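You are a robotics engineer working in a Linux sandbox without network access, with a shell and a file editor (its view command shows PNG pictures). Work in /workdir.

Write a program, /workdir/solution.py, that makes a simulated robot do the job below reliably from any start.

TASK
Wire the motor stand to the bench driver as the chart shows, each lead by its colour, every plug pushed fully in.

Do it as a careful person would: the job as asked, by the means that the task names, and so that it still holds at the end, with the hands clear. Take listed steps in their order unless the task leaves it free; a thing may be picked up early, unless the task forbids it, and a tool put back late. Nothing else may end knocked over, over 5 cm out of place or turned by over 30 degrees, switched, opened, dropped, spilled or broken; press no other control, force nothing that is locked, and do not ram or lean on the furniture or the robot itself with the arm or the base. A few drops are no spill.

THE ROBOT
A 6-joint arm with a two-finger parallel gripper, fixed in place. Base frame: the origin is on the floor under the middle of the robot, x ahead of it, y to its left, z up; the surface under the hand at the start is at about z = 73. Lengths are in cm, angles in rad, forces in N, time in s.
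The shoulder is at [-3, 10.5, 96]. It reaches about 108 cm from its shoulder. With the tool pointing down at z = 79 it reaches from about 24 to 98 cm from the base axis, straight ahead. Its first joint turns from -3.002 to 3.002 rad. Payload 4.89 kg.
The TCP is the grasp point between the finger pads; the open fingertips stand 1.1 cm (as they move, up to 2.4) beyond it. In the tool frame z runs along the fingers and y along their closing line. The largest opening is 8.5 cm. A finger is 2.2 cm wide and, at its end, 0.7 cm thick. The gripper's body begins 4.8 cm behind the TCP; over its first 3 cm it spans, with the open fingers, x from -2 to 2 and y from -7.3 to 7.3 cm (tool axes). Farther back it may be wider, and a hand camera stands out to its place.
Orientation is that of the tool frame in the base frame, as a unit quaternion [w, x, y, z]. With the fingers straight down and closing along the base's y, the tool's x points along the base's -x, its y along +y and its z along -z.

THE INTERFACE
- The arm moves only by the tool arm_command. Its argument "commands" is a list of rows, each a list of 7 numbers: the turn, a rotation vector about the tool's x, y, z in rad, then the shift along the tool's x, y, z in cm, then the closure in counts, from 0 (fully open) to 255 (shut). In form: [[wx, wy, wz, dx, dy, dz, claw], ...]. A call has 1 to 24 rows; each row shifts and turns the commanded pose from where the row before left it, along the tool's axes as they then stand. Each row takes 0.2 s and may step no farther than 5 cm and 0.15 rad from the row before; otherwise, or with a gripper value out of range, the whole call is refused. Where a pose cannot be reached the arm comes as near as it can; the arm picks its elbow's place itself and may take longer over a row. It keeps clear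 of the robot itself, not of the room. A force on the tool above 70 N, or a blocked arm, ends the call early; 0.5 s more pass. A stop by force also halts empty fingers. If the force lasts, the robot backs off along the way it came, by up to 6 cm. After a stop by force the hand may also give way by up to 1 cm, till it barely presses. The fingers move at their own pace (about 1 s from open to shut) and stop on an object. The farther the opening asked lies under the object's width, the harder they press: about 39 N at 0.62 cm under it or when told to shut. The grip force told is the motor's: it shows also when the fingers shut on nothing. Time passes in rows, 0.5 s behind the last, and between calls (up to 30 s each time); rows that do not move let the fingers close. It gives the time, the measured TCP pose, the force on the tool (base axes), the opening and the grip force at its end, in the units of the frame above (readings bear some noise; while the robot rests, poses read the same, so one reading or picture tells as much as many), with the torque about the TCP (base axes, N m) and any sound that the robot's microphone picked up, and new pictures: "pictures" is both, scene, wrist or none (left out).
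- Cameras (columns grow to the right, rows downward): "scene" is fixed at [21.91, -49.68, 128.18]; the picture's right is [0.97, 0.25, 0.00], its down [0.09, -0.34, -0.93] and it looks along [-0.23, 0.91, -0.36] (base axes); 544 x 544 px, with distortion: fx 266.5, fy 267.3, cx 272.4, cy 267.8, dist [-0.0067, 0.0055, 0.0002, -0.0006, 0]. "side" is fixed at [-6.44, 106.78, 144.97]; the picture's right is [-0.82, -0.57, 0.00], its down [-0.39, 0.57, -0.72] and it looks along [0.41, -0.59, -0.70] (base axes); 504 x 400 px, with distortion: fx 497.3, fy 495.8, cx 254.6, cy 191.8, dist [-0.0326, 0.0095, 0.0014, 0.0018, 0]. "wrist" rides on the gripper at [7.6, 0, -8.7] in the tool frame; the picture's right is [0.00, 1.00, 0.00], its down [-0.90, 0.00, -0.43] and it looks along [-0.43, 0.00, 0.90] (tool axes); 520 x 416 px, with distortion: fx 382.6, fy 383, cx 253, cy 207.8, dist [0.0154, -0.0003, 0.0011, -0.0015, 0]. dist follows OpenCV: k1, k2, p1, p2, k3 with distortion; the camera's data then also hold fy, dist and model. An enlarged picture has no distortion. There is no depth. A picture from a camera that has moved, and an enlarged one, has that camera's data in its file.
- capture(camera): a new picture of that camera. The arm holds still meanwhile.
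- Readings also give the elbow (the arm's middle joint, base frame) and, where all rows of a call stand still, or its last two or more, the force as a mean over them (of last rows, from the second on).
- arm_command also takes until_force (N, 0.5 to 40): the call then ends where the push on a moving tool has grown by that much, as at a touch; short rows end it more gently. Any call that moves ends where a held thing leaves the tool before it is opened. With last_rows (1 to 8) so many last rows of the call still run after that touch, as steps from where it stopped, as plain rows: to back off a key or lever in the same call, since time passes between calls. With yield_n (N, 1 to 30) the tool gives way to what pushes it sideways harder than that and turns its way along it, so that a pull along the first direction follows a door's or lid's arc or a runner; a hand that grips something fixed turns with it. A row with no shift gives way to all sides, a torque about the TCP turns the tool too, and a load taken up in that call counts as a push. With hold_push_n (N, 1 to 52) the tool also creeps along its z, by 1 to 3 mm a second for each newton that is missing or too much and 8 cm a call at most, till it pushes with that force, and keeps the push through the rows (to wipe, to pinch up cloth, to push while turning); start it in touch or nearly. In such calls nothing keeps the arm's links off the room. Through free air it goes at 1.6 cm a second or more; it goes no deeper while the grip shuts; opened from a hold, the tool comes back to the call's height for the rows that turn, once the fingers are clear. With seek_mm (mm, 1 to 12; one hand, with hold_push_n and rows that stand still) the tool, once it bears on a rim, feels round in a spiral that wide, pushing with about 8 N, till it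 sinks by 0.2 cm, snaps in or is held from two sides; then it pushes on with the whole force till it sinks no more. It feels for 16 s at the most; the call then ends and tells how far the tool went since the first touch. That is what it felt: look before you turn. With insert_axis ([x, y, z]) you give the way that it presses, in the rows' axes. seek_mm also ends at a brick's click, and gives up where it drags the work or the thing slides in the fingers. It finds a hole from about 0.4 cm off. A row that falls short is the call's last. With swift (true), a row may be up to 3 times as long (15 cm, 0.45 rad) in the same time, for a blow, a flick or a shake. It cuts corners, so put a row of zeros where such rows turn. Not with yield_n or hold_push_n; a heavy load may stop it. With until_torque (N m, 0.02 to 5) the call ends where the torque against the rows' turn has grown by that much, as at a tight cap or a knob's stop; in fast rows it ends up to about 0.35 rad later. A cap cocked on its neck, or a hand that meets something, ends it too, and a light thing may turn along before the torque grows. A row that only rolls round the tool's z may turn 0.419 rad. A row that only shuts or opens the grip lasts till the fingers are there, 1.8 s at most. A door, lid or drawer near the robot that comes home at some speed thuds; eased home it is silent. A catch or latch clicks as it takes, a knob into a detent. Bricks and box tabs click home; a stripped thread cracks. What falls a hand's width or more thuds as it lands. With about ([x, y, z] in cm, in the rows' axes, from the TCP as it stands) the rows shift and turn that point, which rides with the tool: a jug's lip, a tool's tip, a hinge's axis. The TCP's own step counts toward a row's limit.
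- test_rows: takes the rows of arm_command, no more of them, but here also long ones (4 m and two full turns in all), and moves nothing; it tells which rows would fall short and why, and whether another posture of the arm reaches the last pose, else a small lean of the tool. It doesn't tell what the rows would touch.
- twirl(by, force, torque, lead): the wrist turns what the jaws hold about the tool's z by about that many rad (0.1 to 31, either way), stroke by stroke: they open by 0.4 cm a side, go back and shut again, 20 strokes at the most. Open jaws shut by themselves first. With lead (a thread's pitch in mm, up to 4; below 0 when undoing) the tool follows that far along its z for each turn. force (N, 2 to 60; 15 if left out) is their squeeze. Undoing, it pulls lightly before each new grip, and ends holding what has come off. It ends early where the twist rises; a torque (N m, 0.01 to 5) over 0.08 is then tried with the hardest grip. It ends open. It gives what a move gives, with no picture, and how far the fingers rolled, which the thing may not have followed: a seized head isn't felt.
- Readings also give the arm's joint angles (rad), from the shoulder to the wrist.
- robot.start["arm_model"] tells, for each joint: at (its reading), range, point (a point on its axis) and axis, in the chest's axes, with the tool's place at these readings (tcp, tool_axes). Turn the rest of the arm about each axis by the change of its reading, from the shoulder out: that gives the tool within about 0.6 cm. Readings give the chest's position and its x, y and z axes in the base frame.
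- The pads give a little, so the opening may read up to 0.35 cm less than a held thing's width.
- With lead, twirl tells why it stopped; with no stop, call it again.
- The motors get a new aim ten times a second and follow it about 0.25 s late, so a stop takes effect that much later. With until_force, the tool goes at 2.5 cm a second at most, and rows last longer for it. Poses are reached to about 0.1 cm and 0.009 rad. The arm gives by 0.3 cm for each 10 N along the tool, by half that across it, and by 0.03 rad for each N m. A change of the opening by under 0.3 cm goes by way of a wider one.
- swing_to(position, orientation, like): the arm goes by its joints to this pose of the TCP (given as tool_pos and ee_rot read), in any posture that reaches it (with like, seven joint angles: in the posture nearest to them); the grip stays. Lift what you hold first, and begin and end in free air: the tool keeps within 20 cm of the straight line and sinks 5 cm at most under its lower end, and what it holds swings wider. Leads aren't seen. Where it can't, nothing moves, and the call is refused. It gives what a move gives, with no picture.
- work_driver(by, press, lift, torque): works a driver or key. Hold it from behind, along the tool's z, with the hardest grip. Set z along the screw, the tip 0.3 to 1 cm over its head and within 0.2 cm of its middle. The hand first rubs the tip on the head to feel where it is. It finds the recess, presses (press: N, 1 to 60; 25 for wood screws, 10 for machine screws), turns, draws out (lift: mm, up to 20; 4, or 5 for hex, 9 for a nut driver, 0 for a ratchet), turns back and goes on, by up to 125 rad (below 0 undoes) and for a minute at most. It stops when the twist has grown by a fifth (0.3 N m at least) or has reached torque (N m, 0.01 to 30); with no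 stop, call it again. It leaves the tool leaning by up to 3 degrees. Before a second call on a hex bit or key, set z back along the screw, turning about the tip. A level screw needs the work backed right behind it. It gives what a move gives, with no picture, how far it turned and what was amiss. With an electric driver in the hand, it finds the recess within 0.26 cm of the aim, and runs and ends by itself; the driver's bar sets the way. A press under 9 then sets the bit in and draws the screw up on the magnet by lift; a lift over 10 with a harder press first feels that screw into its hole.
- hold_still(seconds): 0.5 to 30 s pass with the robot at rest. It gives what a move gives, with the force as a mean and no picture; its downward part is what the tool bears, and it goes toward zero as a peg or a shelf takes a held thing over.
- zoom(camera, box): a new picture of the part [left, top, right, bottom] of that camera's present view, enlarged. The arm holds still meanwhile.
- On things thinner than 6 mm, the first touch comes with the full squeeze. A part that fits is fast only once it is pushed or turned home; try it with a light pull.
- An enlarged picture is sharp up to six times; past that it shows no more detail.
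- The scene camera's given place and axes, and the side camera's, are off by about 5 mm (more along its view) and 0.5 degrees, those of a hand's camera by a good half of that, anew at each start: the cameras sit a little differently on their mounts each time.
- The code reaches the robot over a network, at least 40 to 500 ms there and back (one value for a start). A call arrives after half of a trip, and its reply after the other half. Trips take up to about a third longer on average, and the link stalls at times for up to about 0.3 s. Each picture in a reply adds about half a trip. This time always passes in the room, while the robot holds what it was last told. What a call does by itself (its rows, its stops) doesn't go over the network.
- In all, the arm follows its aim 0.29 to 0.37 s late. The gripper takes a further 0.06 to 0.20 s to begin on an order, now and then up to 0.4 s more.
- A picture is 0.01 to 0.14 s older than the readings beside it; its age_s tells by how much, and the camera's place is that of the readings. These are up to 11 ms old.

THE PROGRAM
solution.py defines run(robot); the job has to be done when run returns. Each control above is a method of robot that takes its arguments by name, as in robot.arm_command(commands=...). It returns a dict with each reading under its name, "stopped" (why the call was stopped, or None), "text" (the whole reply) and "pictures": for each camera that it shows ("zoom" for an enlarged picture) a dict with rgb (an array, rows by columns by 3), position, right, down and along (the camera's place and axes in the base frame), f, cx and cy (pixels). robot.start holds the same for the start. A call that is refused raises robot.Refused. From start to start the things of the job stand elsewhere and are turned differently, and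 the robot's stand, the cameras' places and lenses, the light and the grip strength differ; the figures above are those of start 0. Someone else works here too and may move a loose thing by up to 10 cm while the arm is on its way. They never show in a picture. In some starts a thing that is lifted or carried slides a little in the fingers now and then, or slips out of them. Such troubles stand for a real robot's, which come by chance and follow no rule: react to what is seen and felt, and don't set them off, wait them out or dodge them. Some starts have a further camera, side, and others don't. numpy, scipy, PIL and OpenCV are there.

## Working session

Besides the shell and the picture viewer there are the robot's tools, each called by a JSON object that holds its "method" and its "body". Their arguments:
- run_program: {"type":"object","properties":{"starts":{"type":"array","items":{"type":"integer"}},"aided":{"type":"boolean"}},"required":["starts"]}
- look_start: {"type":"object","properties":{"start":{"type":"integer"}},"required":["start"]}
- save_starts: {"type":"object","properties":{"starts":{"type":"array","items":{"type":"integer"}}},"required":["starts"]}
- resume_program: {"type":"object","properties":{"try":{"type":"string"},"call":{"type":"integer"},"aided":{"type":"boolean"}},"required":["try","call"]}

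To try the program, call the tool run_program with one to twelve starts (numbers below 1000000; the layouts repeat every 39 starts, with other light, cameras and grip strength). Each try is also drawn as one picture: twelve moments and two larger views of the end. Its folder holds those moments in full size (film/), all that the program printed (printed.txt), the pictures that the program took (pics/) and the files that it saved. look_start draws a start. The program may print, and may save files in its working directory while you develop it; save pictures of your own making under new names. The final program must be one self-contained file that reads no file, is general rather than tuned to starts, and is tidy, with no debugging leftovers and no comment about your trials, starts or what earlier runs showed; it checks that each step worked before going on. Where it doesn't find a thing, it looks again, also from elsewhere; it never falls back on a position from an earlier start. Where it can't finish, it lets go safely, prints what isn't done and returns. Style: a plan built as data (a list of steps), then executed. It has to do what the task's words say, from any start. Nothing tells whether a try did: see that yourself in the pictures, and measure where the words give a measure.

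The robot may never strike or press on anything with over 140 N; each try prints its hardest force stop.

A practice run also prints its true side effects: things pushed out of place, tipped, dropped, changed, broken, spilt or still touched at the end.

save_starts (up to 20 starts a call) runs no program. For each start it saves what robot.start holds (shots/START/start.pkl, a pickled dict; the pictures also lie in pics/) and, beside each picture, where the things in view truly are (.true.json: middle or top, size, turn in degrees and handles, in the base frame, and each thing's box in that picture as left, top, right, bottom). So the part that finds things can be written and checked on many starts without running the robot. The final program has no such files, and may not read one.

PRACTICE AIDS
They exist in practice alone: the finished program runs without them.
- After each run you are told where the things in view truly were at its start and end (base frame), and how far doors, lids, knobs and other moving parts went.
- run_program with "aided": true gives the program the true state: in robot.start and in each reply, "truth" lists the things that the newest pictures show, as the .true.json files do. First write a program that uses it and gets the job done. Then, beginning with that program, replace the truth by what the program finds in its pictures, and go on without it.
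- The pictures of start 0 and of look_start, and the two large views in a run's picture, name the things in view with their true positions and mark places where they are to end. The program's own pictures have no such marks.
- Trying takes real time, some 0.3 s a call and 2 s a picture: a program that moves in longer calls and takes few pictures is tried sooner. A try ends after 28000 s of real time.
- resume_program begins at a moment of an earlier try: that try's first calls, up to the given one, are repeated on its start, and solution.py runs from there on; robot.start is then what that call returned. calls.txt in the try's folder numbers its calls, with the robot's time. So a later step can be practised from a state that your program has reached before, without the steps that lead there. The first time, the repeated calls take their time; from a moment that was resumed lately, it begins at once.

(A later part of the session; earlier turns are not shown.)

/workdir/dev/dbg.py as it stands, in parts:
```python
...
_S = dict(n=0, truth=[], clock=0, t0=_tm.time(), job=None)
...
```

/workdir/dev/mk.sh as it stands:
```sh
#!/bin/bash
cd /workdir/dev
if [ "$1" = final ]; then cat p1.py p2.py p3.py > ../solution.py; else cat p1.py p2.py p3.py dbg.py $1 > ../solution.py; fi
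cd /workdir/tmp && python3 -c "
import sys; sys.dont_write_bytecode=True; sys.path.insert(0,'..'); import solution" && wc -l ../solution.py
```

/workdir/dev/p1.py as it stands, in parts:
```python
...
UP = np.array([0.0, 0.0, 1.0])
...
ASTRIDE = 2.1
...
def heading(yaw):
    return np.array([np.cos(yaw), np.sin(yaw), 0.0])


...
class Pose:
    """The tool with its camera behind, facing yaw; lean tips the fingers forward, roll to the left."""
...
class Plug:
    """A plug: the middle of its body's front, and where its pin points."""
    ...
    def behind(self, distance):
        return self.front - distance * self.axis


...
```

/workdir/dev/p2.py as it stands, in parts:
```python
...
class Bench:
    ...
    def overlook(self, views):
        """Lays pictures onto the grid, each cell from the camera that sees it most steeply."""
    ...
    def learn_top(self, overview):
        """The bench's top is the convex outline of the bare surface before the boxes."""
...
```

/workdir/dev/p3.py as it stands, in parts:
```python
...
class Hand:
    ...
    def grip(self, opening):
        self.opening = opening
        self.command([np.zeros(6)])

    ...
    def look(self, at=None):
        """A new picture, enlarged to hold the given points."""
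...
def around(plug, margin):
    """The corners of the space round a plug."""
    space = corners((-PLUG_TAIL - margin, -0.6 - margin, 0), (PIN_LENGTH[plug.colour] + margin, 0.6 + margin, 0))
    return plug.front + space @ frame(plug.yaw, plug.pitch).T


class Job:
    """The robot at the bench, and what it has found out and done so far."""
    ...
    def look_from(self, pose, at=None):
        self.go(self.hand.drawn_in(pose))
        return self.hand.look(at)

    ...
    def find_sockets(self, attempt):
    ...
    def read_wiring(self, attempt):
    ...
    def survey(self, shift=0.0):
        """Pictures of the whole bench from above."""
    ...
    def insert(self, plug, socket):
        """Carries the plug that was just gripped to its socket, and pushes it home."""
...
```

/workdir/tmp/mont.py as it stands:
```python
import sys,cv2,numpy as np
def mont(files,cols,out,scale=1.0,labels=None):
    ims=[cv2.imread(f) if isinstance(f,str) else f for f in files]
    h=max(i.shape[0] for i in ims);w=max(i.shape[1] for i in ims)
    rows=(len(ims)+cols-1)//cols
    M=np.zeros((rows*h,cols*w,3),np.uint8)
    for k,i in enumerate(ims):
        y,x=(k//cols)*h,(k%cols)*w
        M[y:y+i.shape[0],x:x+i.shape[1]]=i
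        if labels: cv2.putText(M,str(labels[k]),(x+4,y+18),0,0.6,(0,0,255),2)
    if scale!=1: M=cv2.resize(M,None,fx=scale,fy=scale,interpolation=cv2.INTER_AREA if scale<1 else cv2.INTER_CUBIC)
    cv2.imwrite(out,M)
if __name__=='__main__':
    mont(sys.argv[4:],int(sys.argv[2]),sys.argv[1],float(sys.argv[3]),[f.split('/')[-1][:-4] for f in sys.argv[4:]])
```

```bash
cd /workdir/runs/012_start0; cat log.txt | cut -c1-230; ls | head -70 | tr '\n' ' '; du -sh .
```

```text
[19|13] cal [  0.01  -3.13 -11.44] [-0.22 -0.2   0.57] [array([44.55, 67.05, 76.94]), array([44.54, 47.55, 76.94])] 0.084
[19|13] cal [  0.02  -3.13 -11.45] [-0.22 -0.21  0.6 ] [array([44.56, 67.05, 76.95]), array([44.54, 47.55, 76.94])] 0.076
[37|30] map#1 free [('blue', np.float64(1.4), 'driver V'), ('green', np.float64(1.6), 'stand A'), ('yellow', np.float64(1.6), 'driver U')] 7 stuck [('grey', None)]
[51|37]   fit#2 blue moved [-0.01  0.04 -0.09] z 0.61 yaw 1.58 pitch -0.01 score 0.65 truth-est [ 0.05 -0.07  0.04] tilt 90
[63|40]   lowered [-0.1   0.07  0.1 ] z 75.41 lean 0.00 roll 0.00 yaw 1.58
[64|41]   width 1.19
[76|52]   fit#3 blue moved [ 0.2   0.08 -0.21] z 6.80 yaw -0.00 pitch 0.04 score 0.60 truth-est [-0.12 -0.1   0.28] tilt 90
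[88|62]    stop [42.29 67.04 79.07] F [-5.49 -0.36 -1.47] w 1.19 stopped in row 3: it sank and bears again, or is held from two sides; the commanded pose is now the measured o []
[96|67]   pressed [ 1.67  0.   -0.12] F [-11.84  -2.42   3.2 ]
[102|70]   fit#4 blue moved [-0.33  0.05 -0.  ] z 4.00 yaw 0.00 pitch 0.01 score 0.74 truth-est [ 0.08 -0.1   0.06] tilt 91
[102|70]   gap driver V 0.53
[113|74]   lowered [-0.08 -0.02 -0.1 ] z 78.65 lean -0.00 roll 0.00 yaw -0.00
[126|85]    stop [42.56 67.01 78.73] F [-7.96 -0.62  1.02] w 1.19 stopped in row 3: it sank and bears again, or is held from two sides; the commanded pose is now the measured o ['heard: snap']
[134|91]   pressed [ 0.6  -0.02  0.07] F [-8.77 -0.43  0.27]
[139|94]   fit#5 blue moved [0.2  0.04 0.  ] z 4.00 yaw -0.01 pitch -0.00 score 0.75 truth-est [ 0.05 -0.09  0.05] tilt 90
[139|94]   gap driver V 0.0
[146|107] map#6 free [('green', np.float64(1.6), 'stand A'), ('blue', np.float64(2.1), 'stand C'), ('yellow', np.float64(2.2), 'driver U')] 6 stuck [('grey', None)]
[161|116]   fit#7 green moved [-0.03  0.   -0.07] z 0.63 yaw -1.14 pitch -0.01 score 0.72 truth-est [ 0.04 -0.04  0.02] tilt 90
[171|119]    stop [33.27 44.33 75.4 ] F [ 0.8 -0.1  0.6] w 2.15 stopped in row 13: the force on the tool changed by as much as was asked; the commanded pose now lies on the r []
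[172|120]   lowered [-0.11  0.03  0.21] z 75.52 lean 0.00 roll 0.00 yaw -1.14
[174|121]   width 1.19
[184|133]   fit#8 green moved [ 0.19  0.08 -0.23] z 6.71 yaw -0.00 pitch 0.04 score 0.69 truth-est [-0.17 -0.1   0.27] tilt 90
[200|151]    stop [42.7  49.26 78.93] F [-6.46  0.23 -0.15] w 1.19 stopped in row 3: it sank and bears again, or is held from two sides; the commanded pose is now the measured o ['heard: snap']
[208|158]   pressed [ 2.28  0.05 -0.31] F [-9.58  0.46  1.67]
[214|161]   fit#9 green moved [ 0.23  0.05 -0.  ] z 3.99 yaw 0.00 pitch 0.00 score 0.80 truth-est [ 0.04 -0.04  0.07] tilt 90
[214|161]   gap stand A -0.03
[221|173] map#10 free [('blue', np.float64(2.1), 'stand C'), ('green', np.float64(2.4), 'driver W'), ('yellow', np.float64(2.4), 'stand B')] 5 stuck [('grey', None)]
[235|180]   fit#11 blue moved [-0.02 -0.02  0.01] z 0.71 yaw -1.65 pitch -0.00 score 0.67 truth-est [ 0.01 -0.05 -0.05] tilt 90
[242|182]    stop [25.19 39.08 75.39] F [-0.3  0.6  0.5] w 2.2 stopped in row 13: the force on the tool changed by as much as was asked; the commanded pose now lies on the r []
[244|182]   lowered [-0.07 -0.08  0.2 ] z 75.51 lean 0.00 roll 0.00 yaw -1.65
[245|184]   width 1.19
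[257|196]   fit#12 blue moved [ 0.12  0.07 -0.2 ] z 6.93 yaw 0.00 pitch 0.03 score 0.59 truth-est [-0.08 -0.1   0.14] tilt 90
[270|207]    stop [42.8  42.24 79.  ] F [-6.36  1.69 -0.7 ] w 1.19 stopped in row 3: it sank and bears again, or is held from two sides; the commanded pose is now the measured o ['heard: snap']
[278|212]   pressed [ 2.2  0.1 -0.1] F [-12.3   -2.42   2.34]
[284|215]   fit#13 blue moved [0.23 0.04 0.  ] z 4.00 yaw -0.01 pitch -0.00 score 0.74 truth-est [ 0.04 -0.04  0.06] tilt 89
[284|215]   gap stand C -0.03
[290|223] map#14 free [('green', np.float64(2.4), 'driver W'), ('yellow', np.float64(2.4), 'stand B'), ('grey', np.float64(2.6), 'stand ANGLE')] 4 stuck [('grey', None)]
[302|230]   fit#15 green moved [ 0.06  0.01 -0.19] z 0.51 yaw 1.77 pitch 0.00 score 0.71 truth-est [-0.05 -0.06  0.14] tilt 90
[314|233]    stop [29.16 80.29 75.39] F [-0.3 -0.1  0.9] w 2.2 stopped in row 13: the force on the tool changed by as much as was asked; the commanded pose now lies on the r []
[315|234]   lowered [0.09 0.09 0.21] z 75.52 lean 0.00 roll 0.00 yaw 1.77
[317|235]   width 1.22
[332|250]   fit#16 green moved [ 0.21  0.09 -0.19] z 6.77 yaw -0.00 pitch 0.06 score 0.67 truth-est [-0.27 -0.11  0.43] tilt 91
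[343|258]    stop [42.38 63.54 79.19] F [-6.33  0.06 -0.4 ] w 1.22 stopped in row 3: it sank and bears again, or is held from two sides; the commanded pose is now the measured o []
[351|263]   pressed [ 1.77  0.13 -0.12] F [-9.94 -0.31  2.95]
[356|267]   fit#17 green moved [-0.39  0.03 -0.  ] z 4.00 yaw -0.01 pitch 0.01 score 0.80 truth-est [ 0.04 -0.1   0.06] tilt 91
[356|267]   gap driver W 0.59
[368|270]   lowered [ 0.02 -0.12 -0.27] z 78.48 lean -0.00 roll 0.00 yaw -0.00
[383|281]    stop [42.64 63.54 78.56] F [-7.78  1.21 -0.05] w 1.19 stopped in row 3: it sank and bears again, or is held from two sides; the commanded pose is now the measured o ['heard: snap']
[391|286]   pressed [0.63 0.05 0.08] F [-9.22 -0.82  1.  ]
[396|289]   fit#18 green moved [ 0.22  0.01 -0.  ] z 4.00 yaw -0.01 pitch 0.00 score 0.81 truth-est [ 0.03 -0.07  0.06] tilt 90
[396|289]   gap driver W -0.02
[403|297] map#19 free [('yellow', np.float64(2.4), 'stand B'), ('grey', np.float64(2.6), 'stand ANGLE')] 2 stuck [('grey', None), ('yellow', None)]
[414|305]   fit#20 yellow moved [-0.01 -0.01 -0.09] z 0.61 yaw -1.34 pitch -0.01 score 0.73 truth-est [ 0.01 -0.05  0.04] tilt 90
[426|308]    stop [29.82 35.96 75.41] F [0.  0.  0.1] w 2.15 stopped in row 13: the force on the tool changed by as much as was asked; the commanded pose now lies on the r []
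[427|309]   lowered [-0.03 -0.08  0.1 ] z 75.41 lean 0.00 roll 0.00 yaw -1.34
[428|309]   width 1.2
[441|321]   fit#21 yellow moved [ 0.22  0.07 -0.27] z 6.66 yaw -0.01 pitch 0.04 score 0.63 truth-est [-0.17 -0.07  0.32] tilt 90
[452|329]    stop [42.35 45.73 79.05] F [-5.18  1.17 -0.34] w 1.2 stopped in row 3: it sank and bears again, or is held from two sides; the commanded pose is now the measured o []
[460|334]    stop [42.7  45.71 79.  ] F [-14.18  -0.64   1.52] w 1.2  ['heard: snap']
[464|337]   pressed [ 2.27  0.05 -0.17] F [-8.14  0.86 -0.6 ]
[469|341]   fit#22 yellow moved [ 0.24  0.02 -0.  ] z 3.99 yaw -0.00 pitch 0.00 score 0.81 truth-est [ 0.02 -0.02  0.06] tilt 89
[469|341]   gap stand B -0.04
[476|347] map#23 free [('grey', np.float64(2.6), 'stand ANGLE'), ('yellow', np.float64(3.6), 'driver U'), ('grey', np.float64(6.5), 'driver ANGLE')] 3 stuck []
[486|353]   fit#24 grey moved [-0.01 -0.02  0.03] z 0.73 yaw -1.47 pitch -0.01 score 0.44 truth-est [ 0.02 -0.07 -0.08] tilt 90
[497|357]    stop [40.49 35.01 75.41] F [-0.4  1.1  0.1] w 2.19 stopped in row 13: the force on the tool changed by as much as was asked; the commanded pose now lies on the r []
[499|358]   lowered [-0.05  0.14  0.1 ] z 75.41 lean 0.00 roll 0.00 yaw -1.47
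[500|358]   width 1.21
[517|379]   fit#25 grey moved [ 0.05  0.07 -0.18] z 6.85 yaw -0.01 pitch 0.00 score 0.42 truth-est [-0.1  -0.08  0.11] tilt 90
[530|393]    stop [42.52 52.76 78.99] F [-6.02  0.04  0.79] w 1.21 stopped in row 3: it sank and bears again, or is held from two sides; the commanded pose is now the measured o ['heard: snap']
[538|398]   pressed [1.95 0.   0.1 ] F [-8.9   0.92 -0.82]
[544|402]   fit#26 grey moved [0.23 0.05 0.  ] z 4.00 yaw 0.00 pitch -0.02 score 0.44 truth-est [-0.07 -0.04  0.05] tilt 89
[544|402]   gap stand ANGLE -0.03
[550|407] map#27 free [('yellow', np.float64(3.4), 'driver U'), ('grey', np.float64(6.1), 'driver ANGLE')] 2 stuck []
[559|413]   fit#28 yellow moved [ 0.   -0.02 -0.06] z 0.64 yaw 1.09 pitch -0.02 score 0.72 truth-est [ 0.05 -0.06  0.  ] tilt 90
[569|416]    stop [29.18 73.32 75.41] F [ 0.4 -0.3  0.9] w 2.16 stopped in row 13: the force on the tool changed by as much as was asked; the commanded pose now lies on the r []
[571|417]   lowered [0.05 0.05 0.21] z 75.52 lean 0.00 roll 0.00 yaw 1.09
[572|418]   width 1.2
[582|429]   fit#29 yellow moved [ 0.19  0.08 -0.19] z 6.82 yaw -0.00 pitch 0.05 score 0.67 truth-est [-0.14 -0.09  0.26] tilt 90
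[594|440]    stop [42.37 70.51 79.11] F [-5.6  -0.13 -0.66] w 1.2 stopped in row 3: it sank and bears again, or is held from two sides; the commanded pose is now the measured o []
[602|445]   pressed [ 1.8   0.09 -0.12] F [-9.31 -0.37  0.64]
[607|449]   fit#30 yellow moved [-0.26  0.03 -0.  ] z 4.00 yaw -0.01 pitch 0.00 score 0.77 truth-est [ 0.   -0.09  0.06] tilt 90
[607|449]   gap driver U 0.46
[616|452]   lowered [-0.04 -0.04 -0.01] z 78.74 lean -0.00 roll 0.00 yaw -0.00
[628|461]    stop [42.7  70.55 78.79] F [-7.95 -0.63  0.78] w 1.2 stopped in row 3: it sank and bears again, or is held from two sides; the commanded pose is now the measured o ['heard: snap']
[636|467]   pressed [0.54 0.01 0.07] F [-11.58  -1.87   1.54]
[642|470]   fit#31 yellow moved [ 0.21  0.03 -0.  ] z 4.00 yaw -0.01 pitch 0.00 score 0.79 truth-est [ 0.04 -0.09  0.06] tilt 89
[642|470]   gap driver U -0.01
[648|476] map#32 free [] 0 stuck [('grey', None)]
[648|476] TROUBLE no plug can be gripped
[657|481] map#33 free [('grey', np.float64(10.0), 'driver ANGLE')] 1 stuck []
[666|487]   fit#34 grey moved [-0.04  0.   -0.16] z 0.54 yaw 2.01 pitch -0.03 score 0.40 truth-est [-0.05 -0.04  0.1 ] tilt 90
[666|487] TROUBLE the grey plug is not free
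[678|493] map#35 free [] 0 stuck [('grey', None)]
[678|493] TROUBLE no plug can be gripped
[685|499] map#36 free [('grey', np.float64(7.8), 'driver ANGLE')] 1 stuck []
[693|504]   fit#37 grey moved [-0.15 -0.03 -0.22] z 0.48 yaw -2.43 pitch 0.07 score 0.34 truth-est [-7.86  3.41  3.62] tilt 89
[693|504] TROUBLE the grey plug is not free
calls.txt d001_map.jpg d002_fit.jpg d003_fit.jpg d004_fit.jpg d005_fit.jpg d006_map.jpg d007_fit.jpg d008_fit.jpg d009_fit.jpg d010_map.jpg d011_fit.jpg d012_fit.jpg d013_fit.jpg d014_map.jpg d015_fit.jpg d016_fit.jpg d017_fit.jpg d018_fit.jpg d019_map.jpg d020_fit.jpg d021_fit.jpg d022_fit.jpg d023_map.jpg d024_fit.jpg d025_fit.jpg d026_fit.jpg d027_map.jpg d028_fit.jpg d029_fit.jpg d030_fit.jpg d031_fit.jpg d032_map.jpg d033_map.jpg d034_fit.jpg d035_map.jpg d036_map.jpg d037_fit.jpg film film.png log.txt pics printed.txt solution.py 22M	.
```

```bash
cd /workdir/runs/012_start0; python3 ../../tmp/mont.py ../../tmp/m1.png 2 1 d001_map.jpg d014_map.jpg d032_map.jpg d036_map.jpg;  python3 - <<'EOF'
import sys,cv2,numpy as np
sys.path.insert(0,'/workdir/tmp')
from mont import mont
ims=[]
for n in (2,3,4,5,24,25,26,16,34,37):
    I=cv2.imread(f'd{n:03d}_fit.jpg')
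    ims+=[I[:,k:k+520] for k in range(0,I.shape[1],520)]
mont(ims,5,'/workdir/tmp/m2.png',0.75)
EOF
```

```text
(no output)
```

View /workdir/tmp/m1.png

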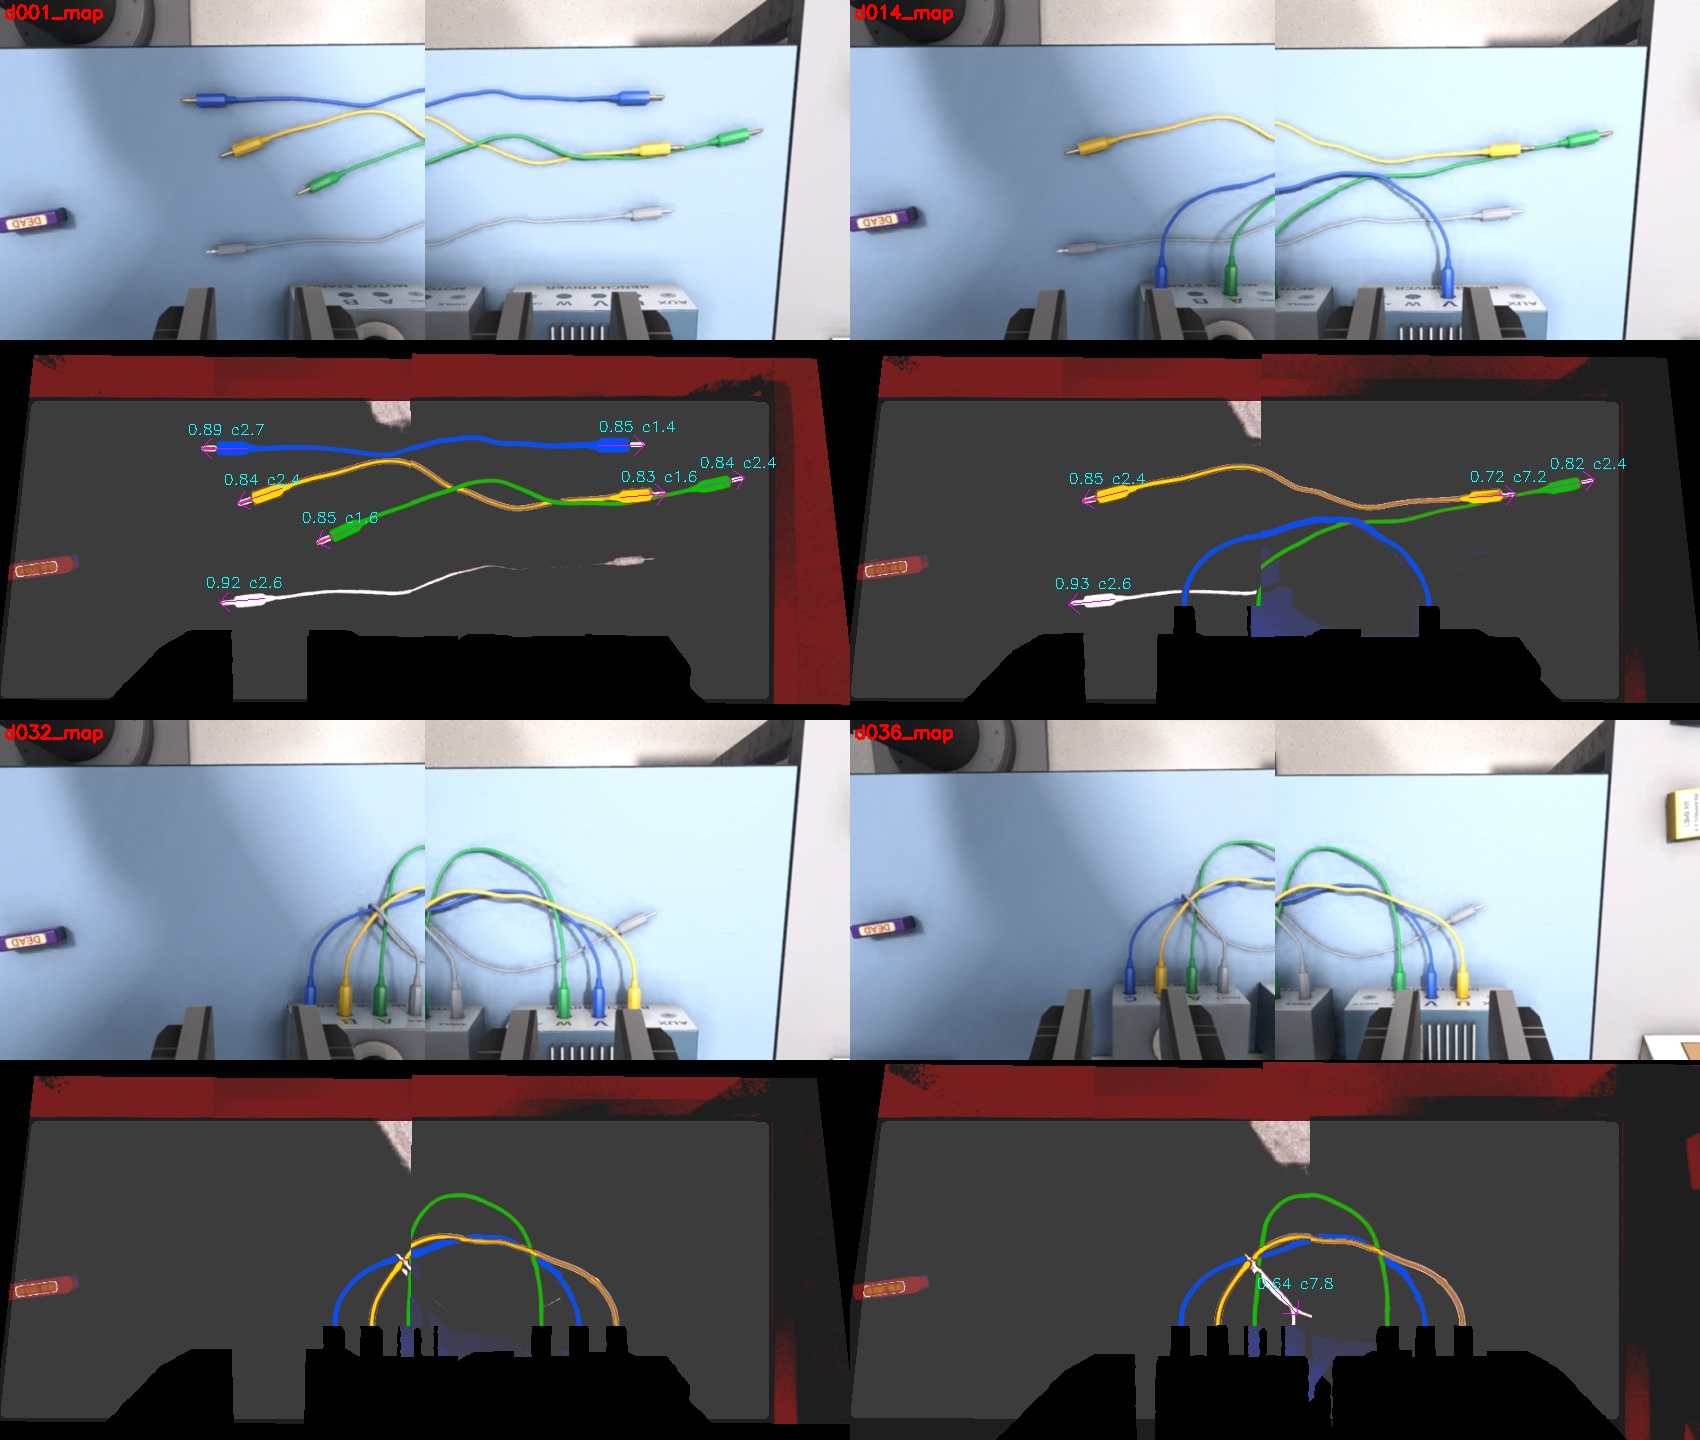

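View /workdir/tmp/m2.png

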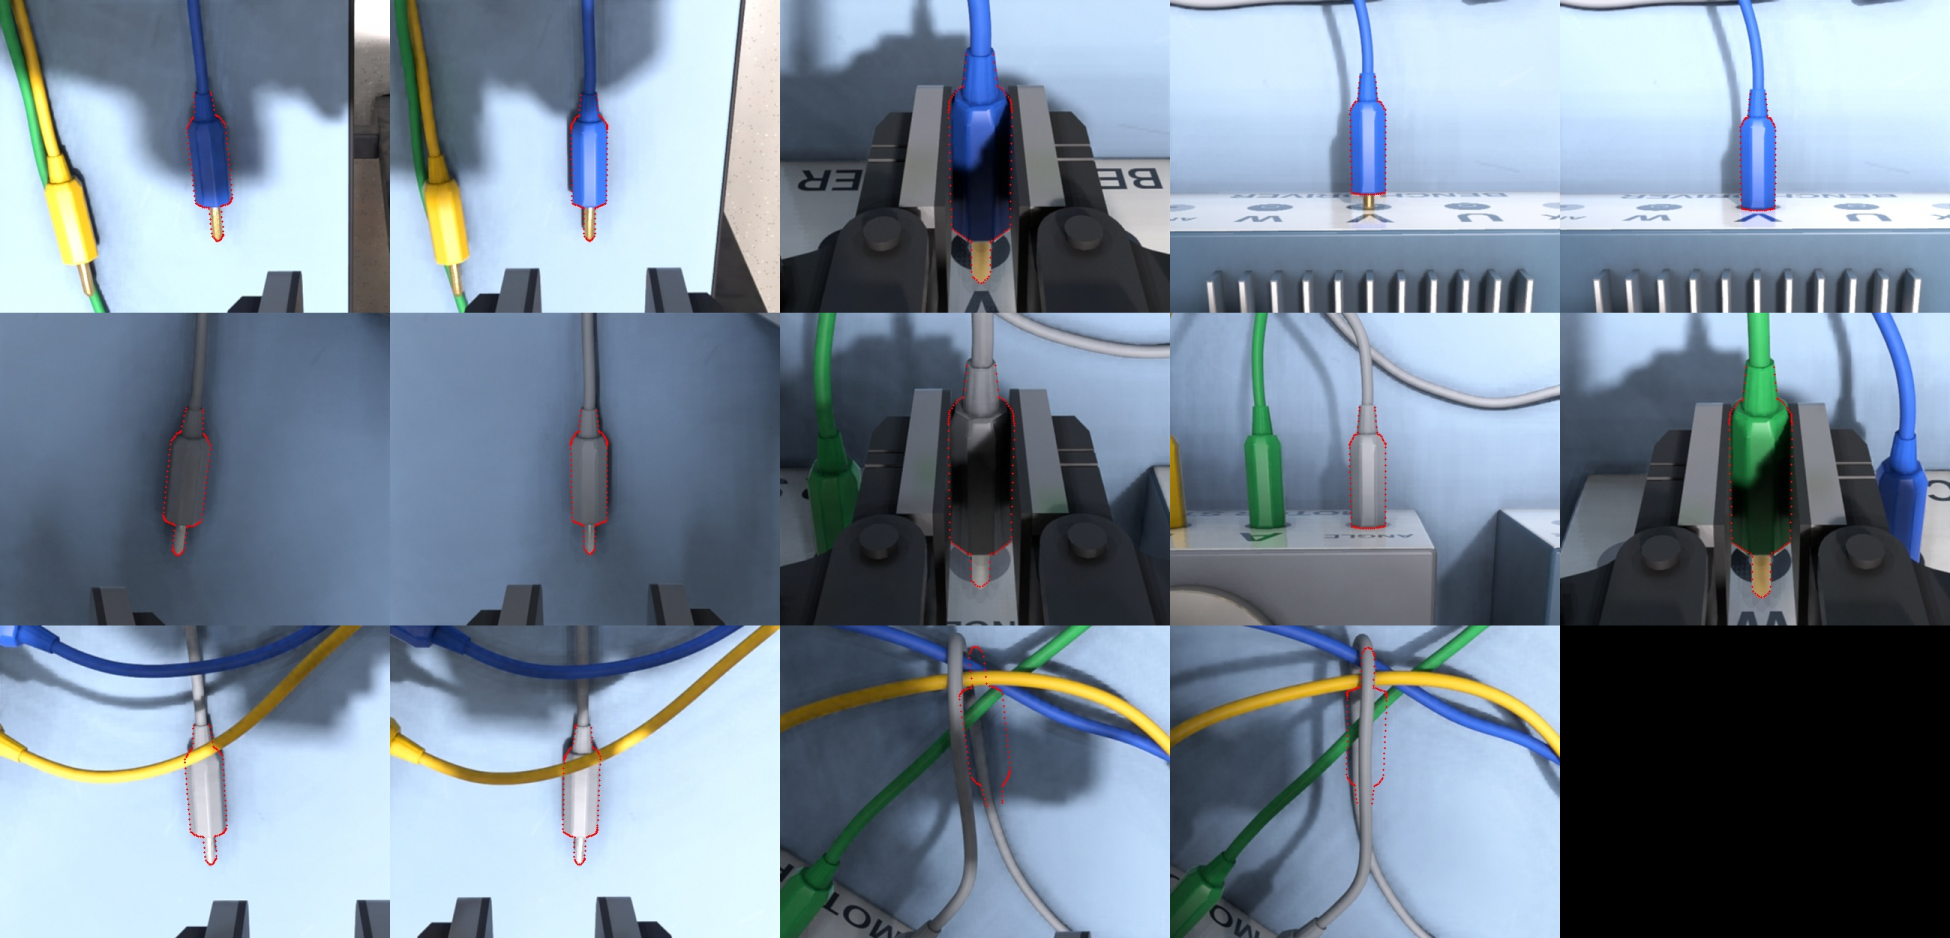

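```bash
cd /workdir/dev; cat >> dbg.py <<'EOF'
def _pack(v):
    d = dict(v.__dict__); d['rgb'] = v.rgb.astype(np.uint8); d['truth'] = _S['truth']; return d
def _state(b):
    return dict(boxes=[(x.name, x.middle, x.yaw) for x in b.boxes], top=np.packbits(b.top), seated={(s.box, s.name): c for s, c in b.seated.items()})
def _dump(name, **k):
    import gzip; _pk.dump(dict(k, bench=_state(_S['job'].bench)), gzip.open(name + '.pkz', 'wb', 1))
EOF
cat > x1.py <<'EOF'
def run(robot):
    job=Job(robot); job.find_sockets(0); job.read_wiring(0); job.hand.grip(ASTRIDE)
    V=job.survey(); b=job.bench; b.learn_top(b.overlook(V))
    v0=job.hand.look(); T=_S['truth']
    _dump('survey',views=[_pack(v) for v in V])
    G=[np.array(t['centre']) for t in robot.zoom(camera='wrist',box=[0,0,520,416])['truth'] if t['name']=='grey plug']
    out=[]
    for c in G:
        yaw=np.pi/2*np.sign(c[1]-b.origin[1]); p=Plug('grey',c+0.7*heading(yaw),yaw)
        out.append(_pack(job.look_from(Pose(p.behind(1.95)+14*UP,yaw),around(p,3))))
    _dump('close',views=out)
EOF
./mk.sh x1.py
```

```text
1231 ../solution.py
```

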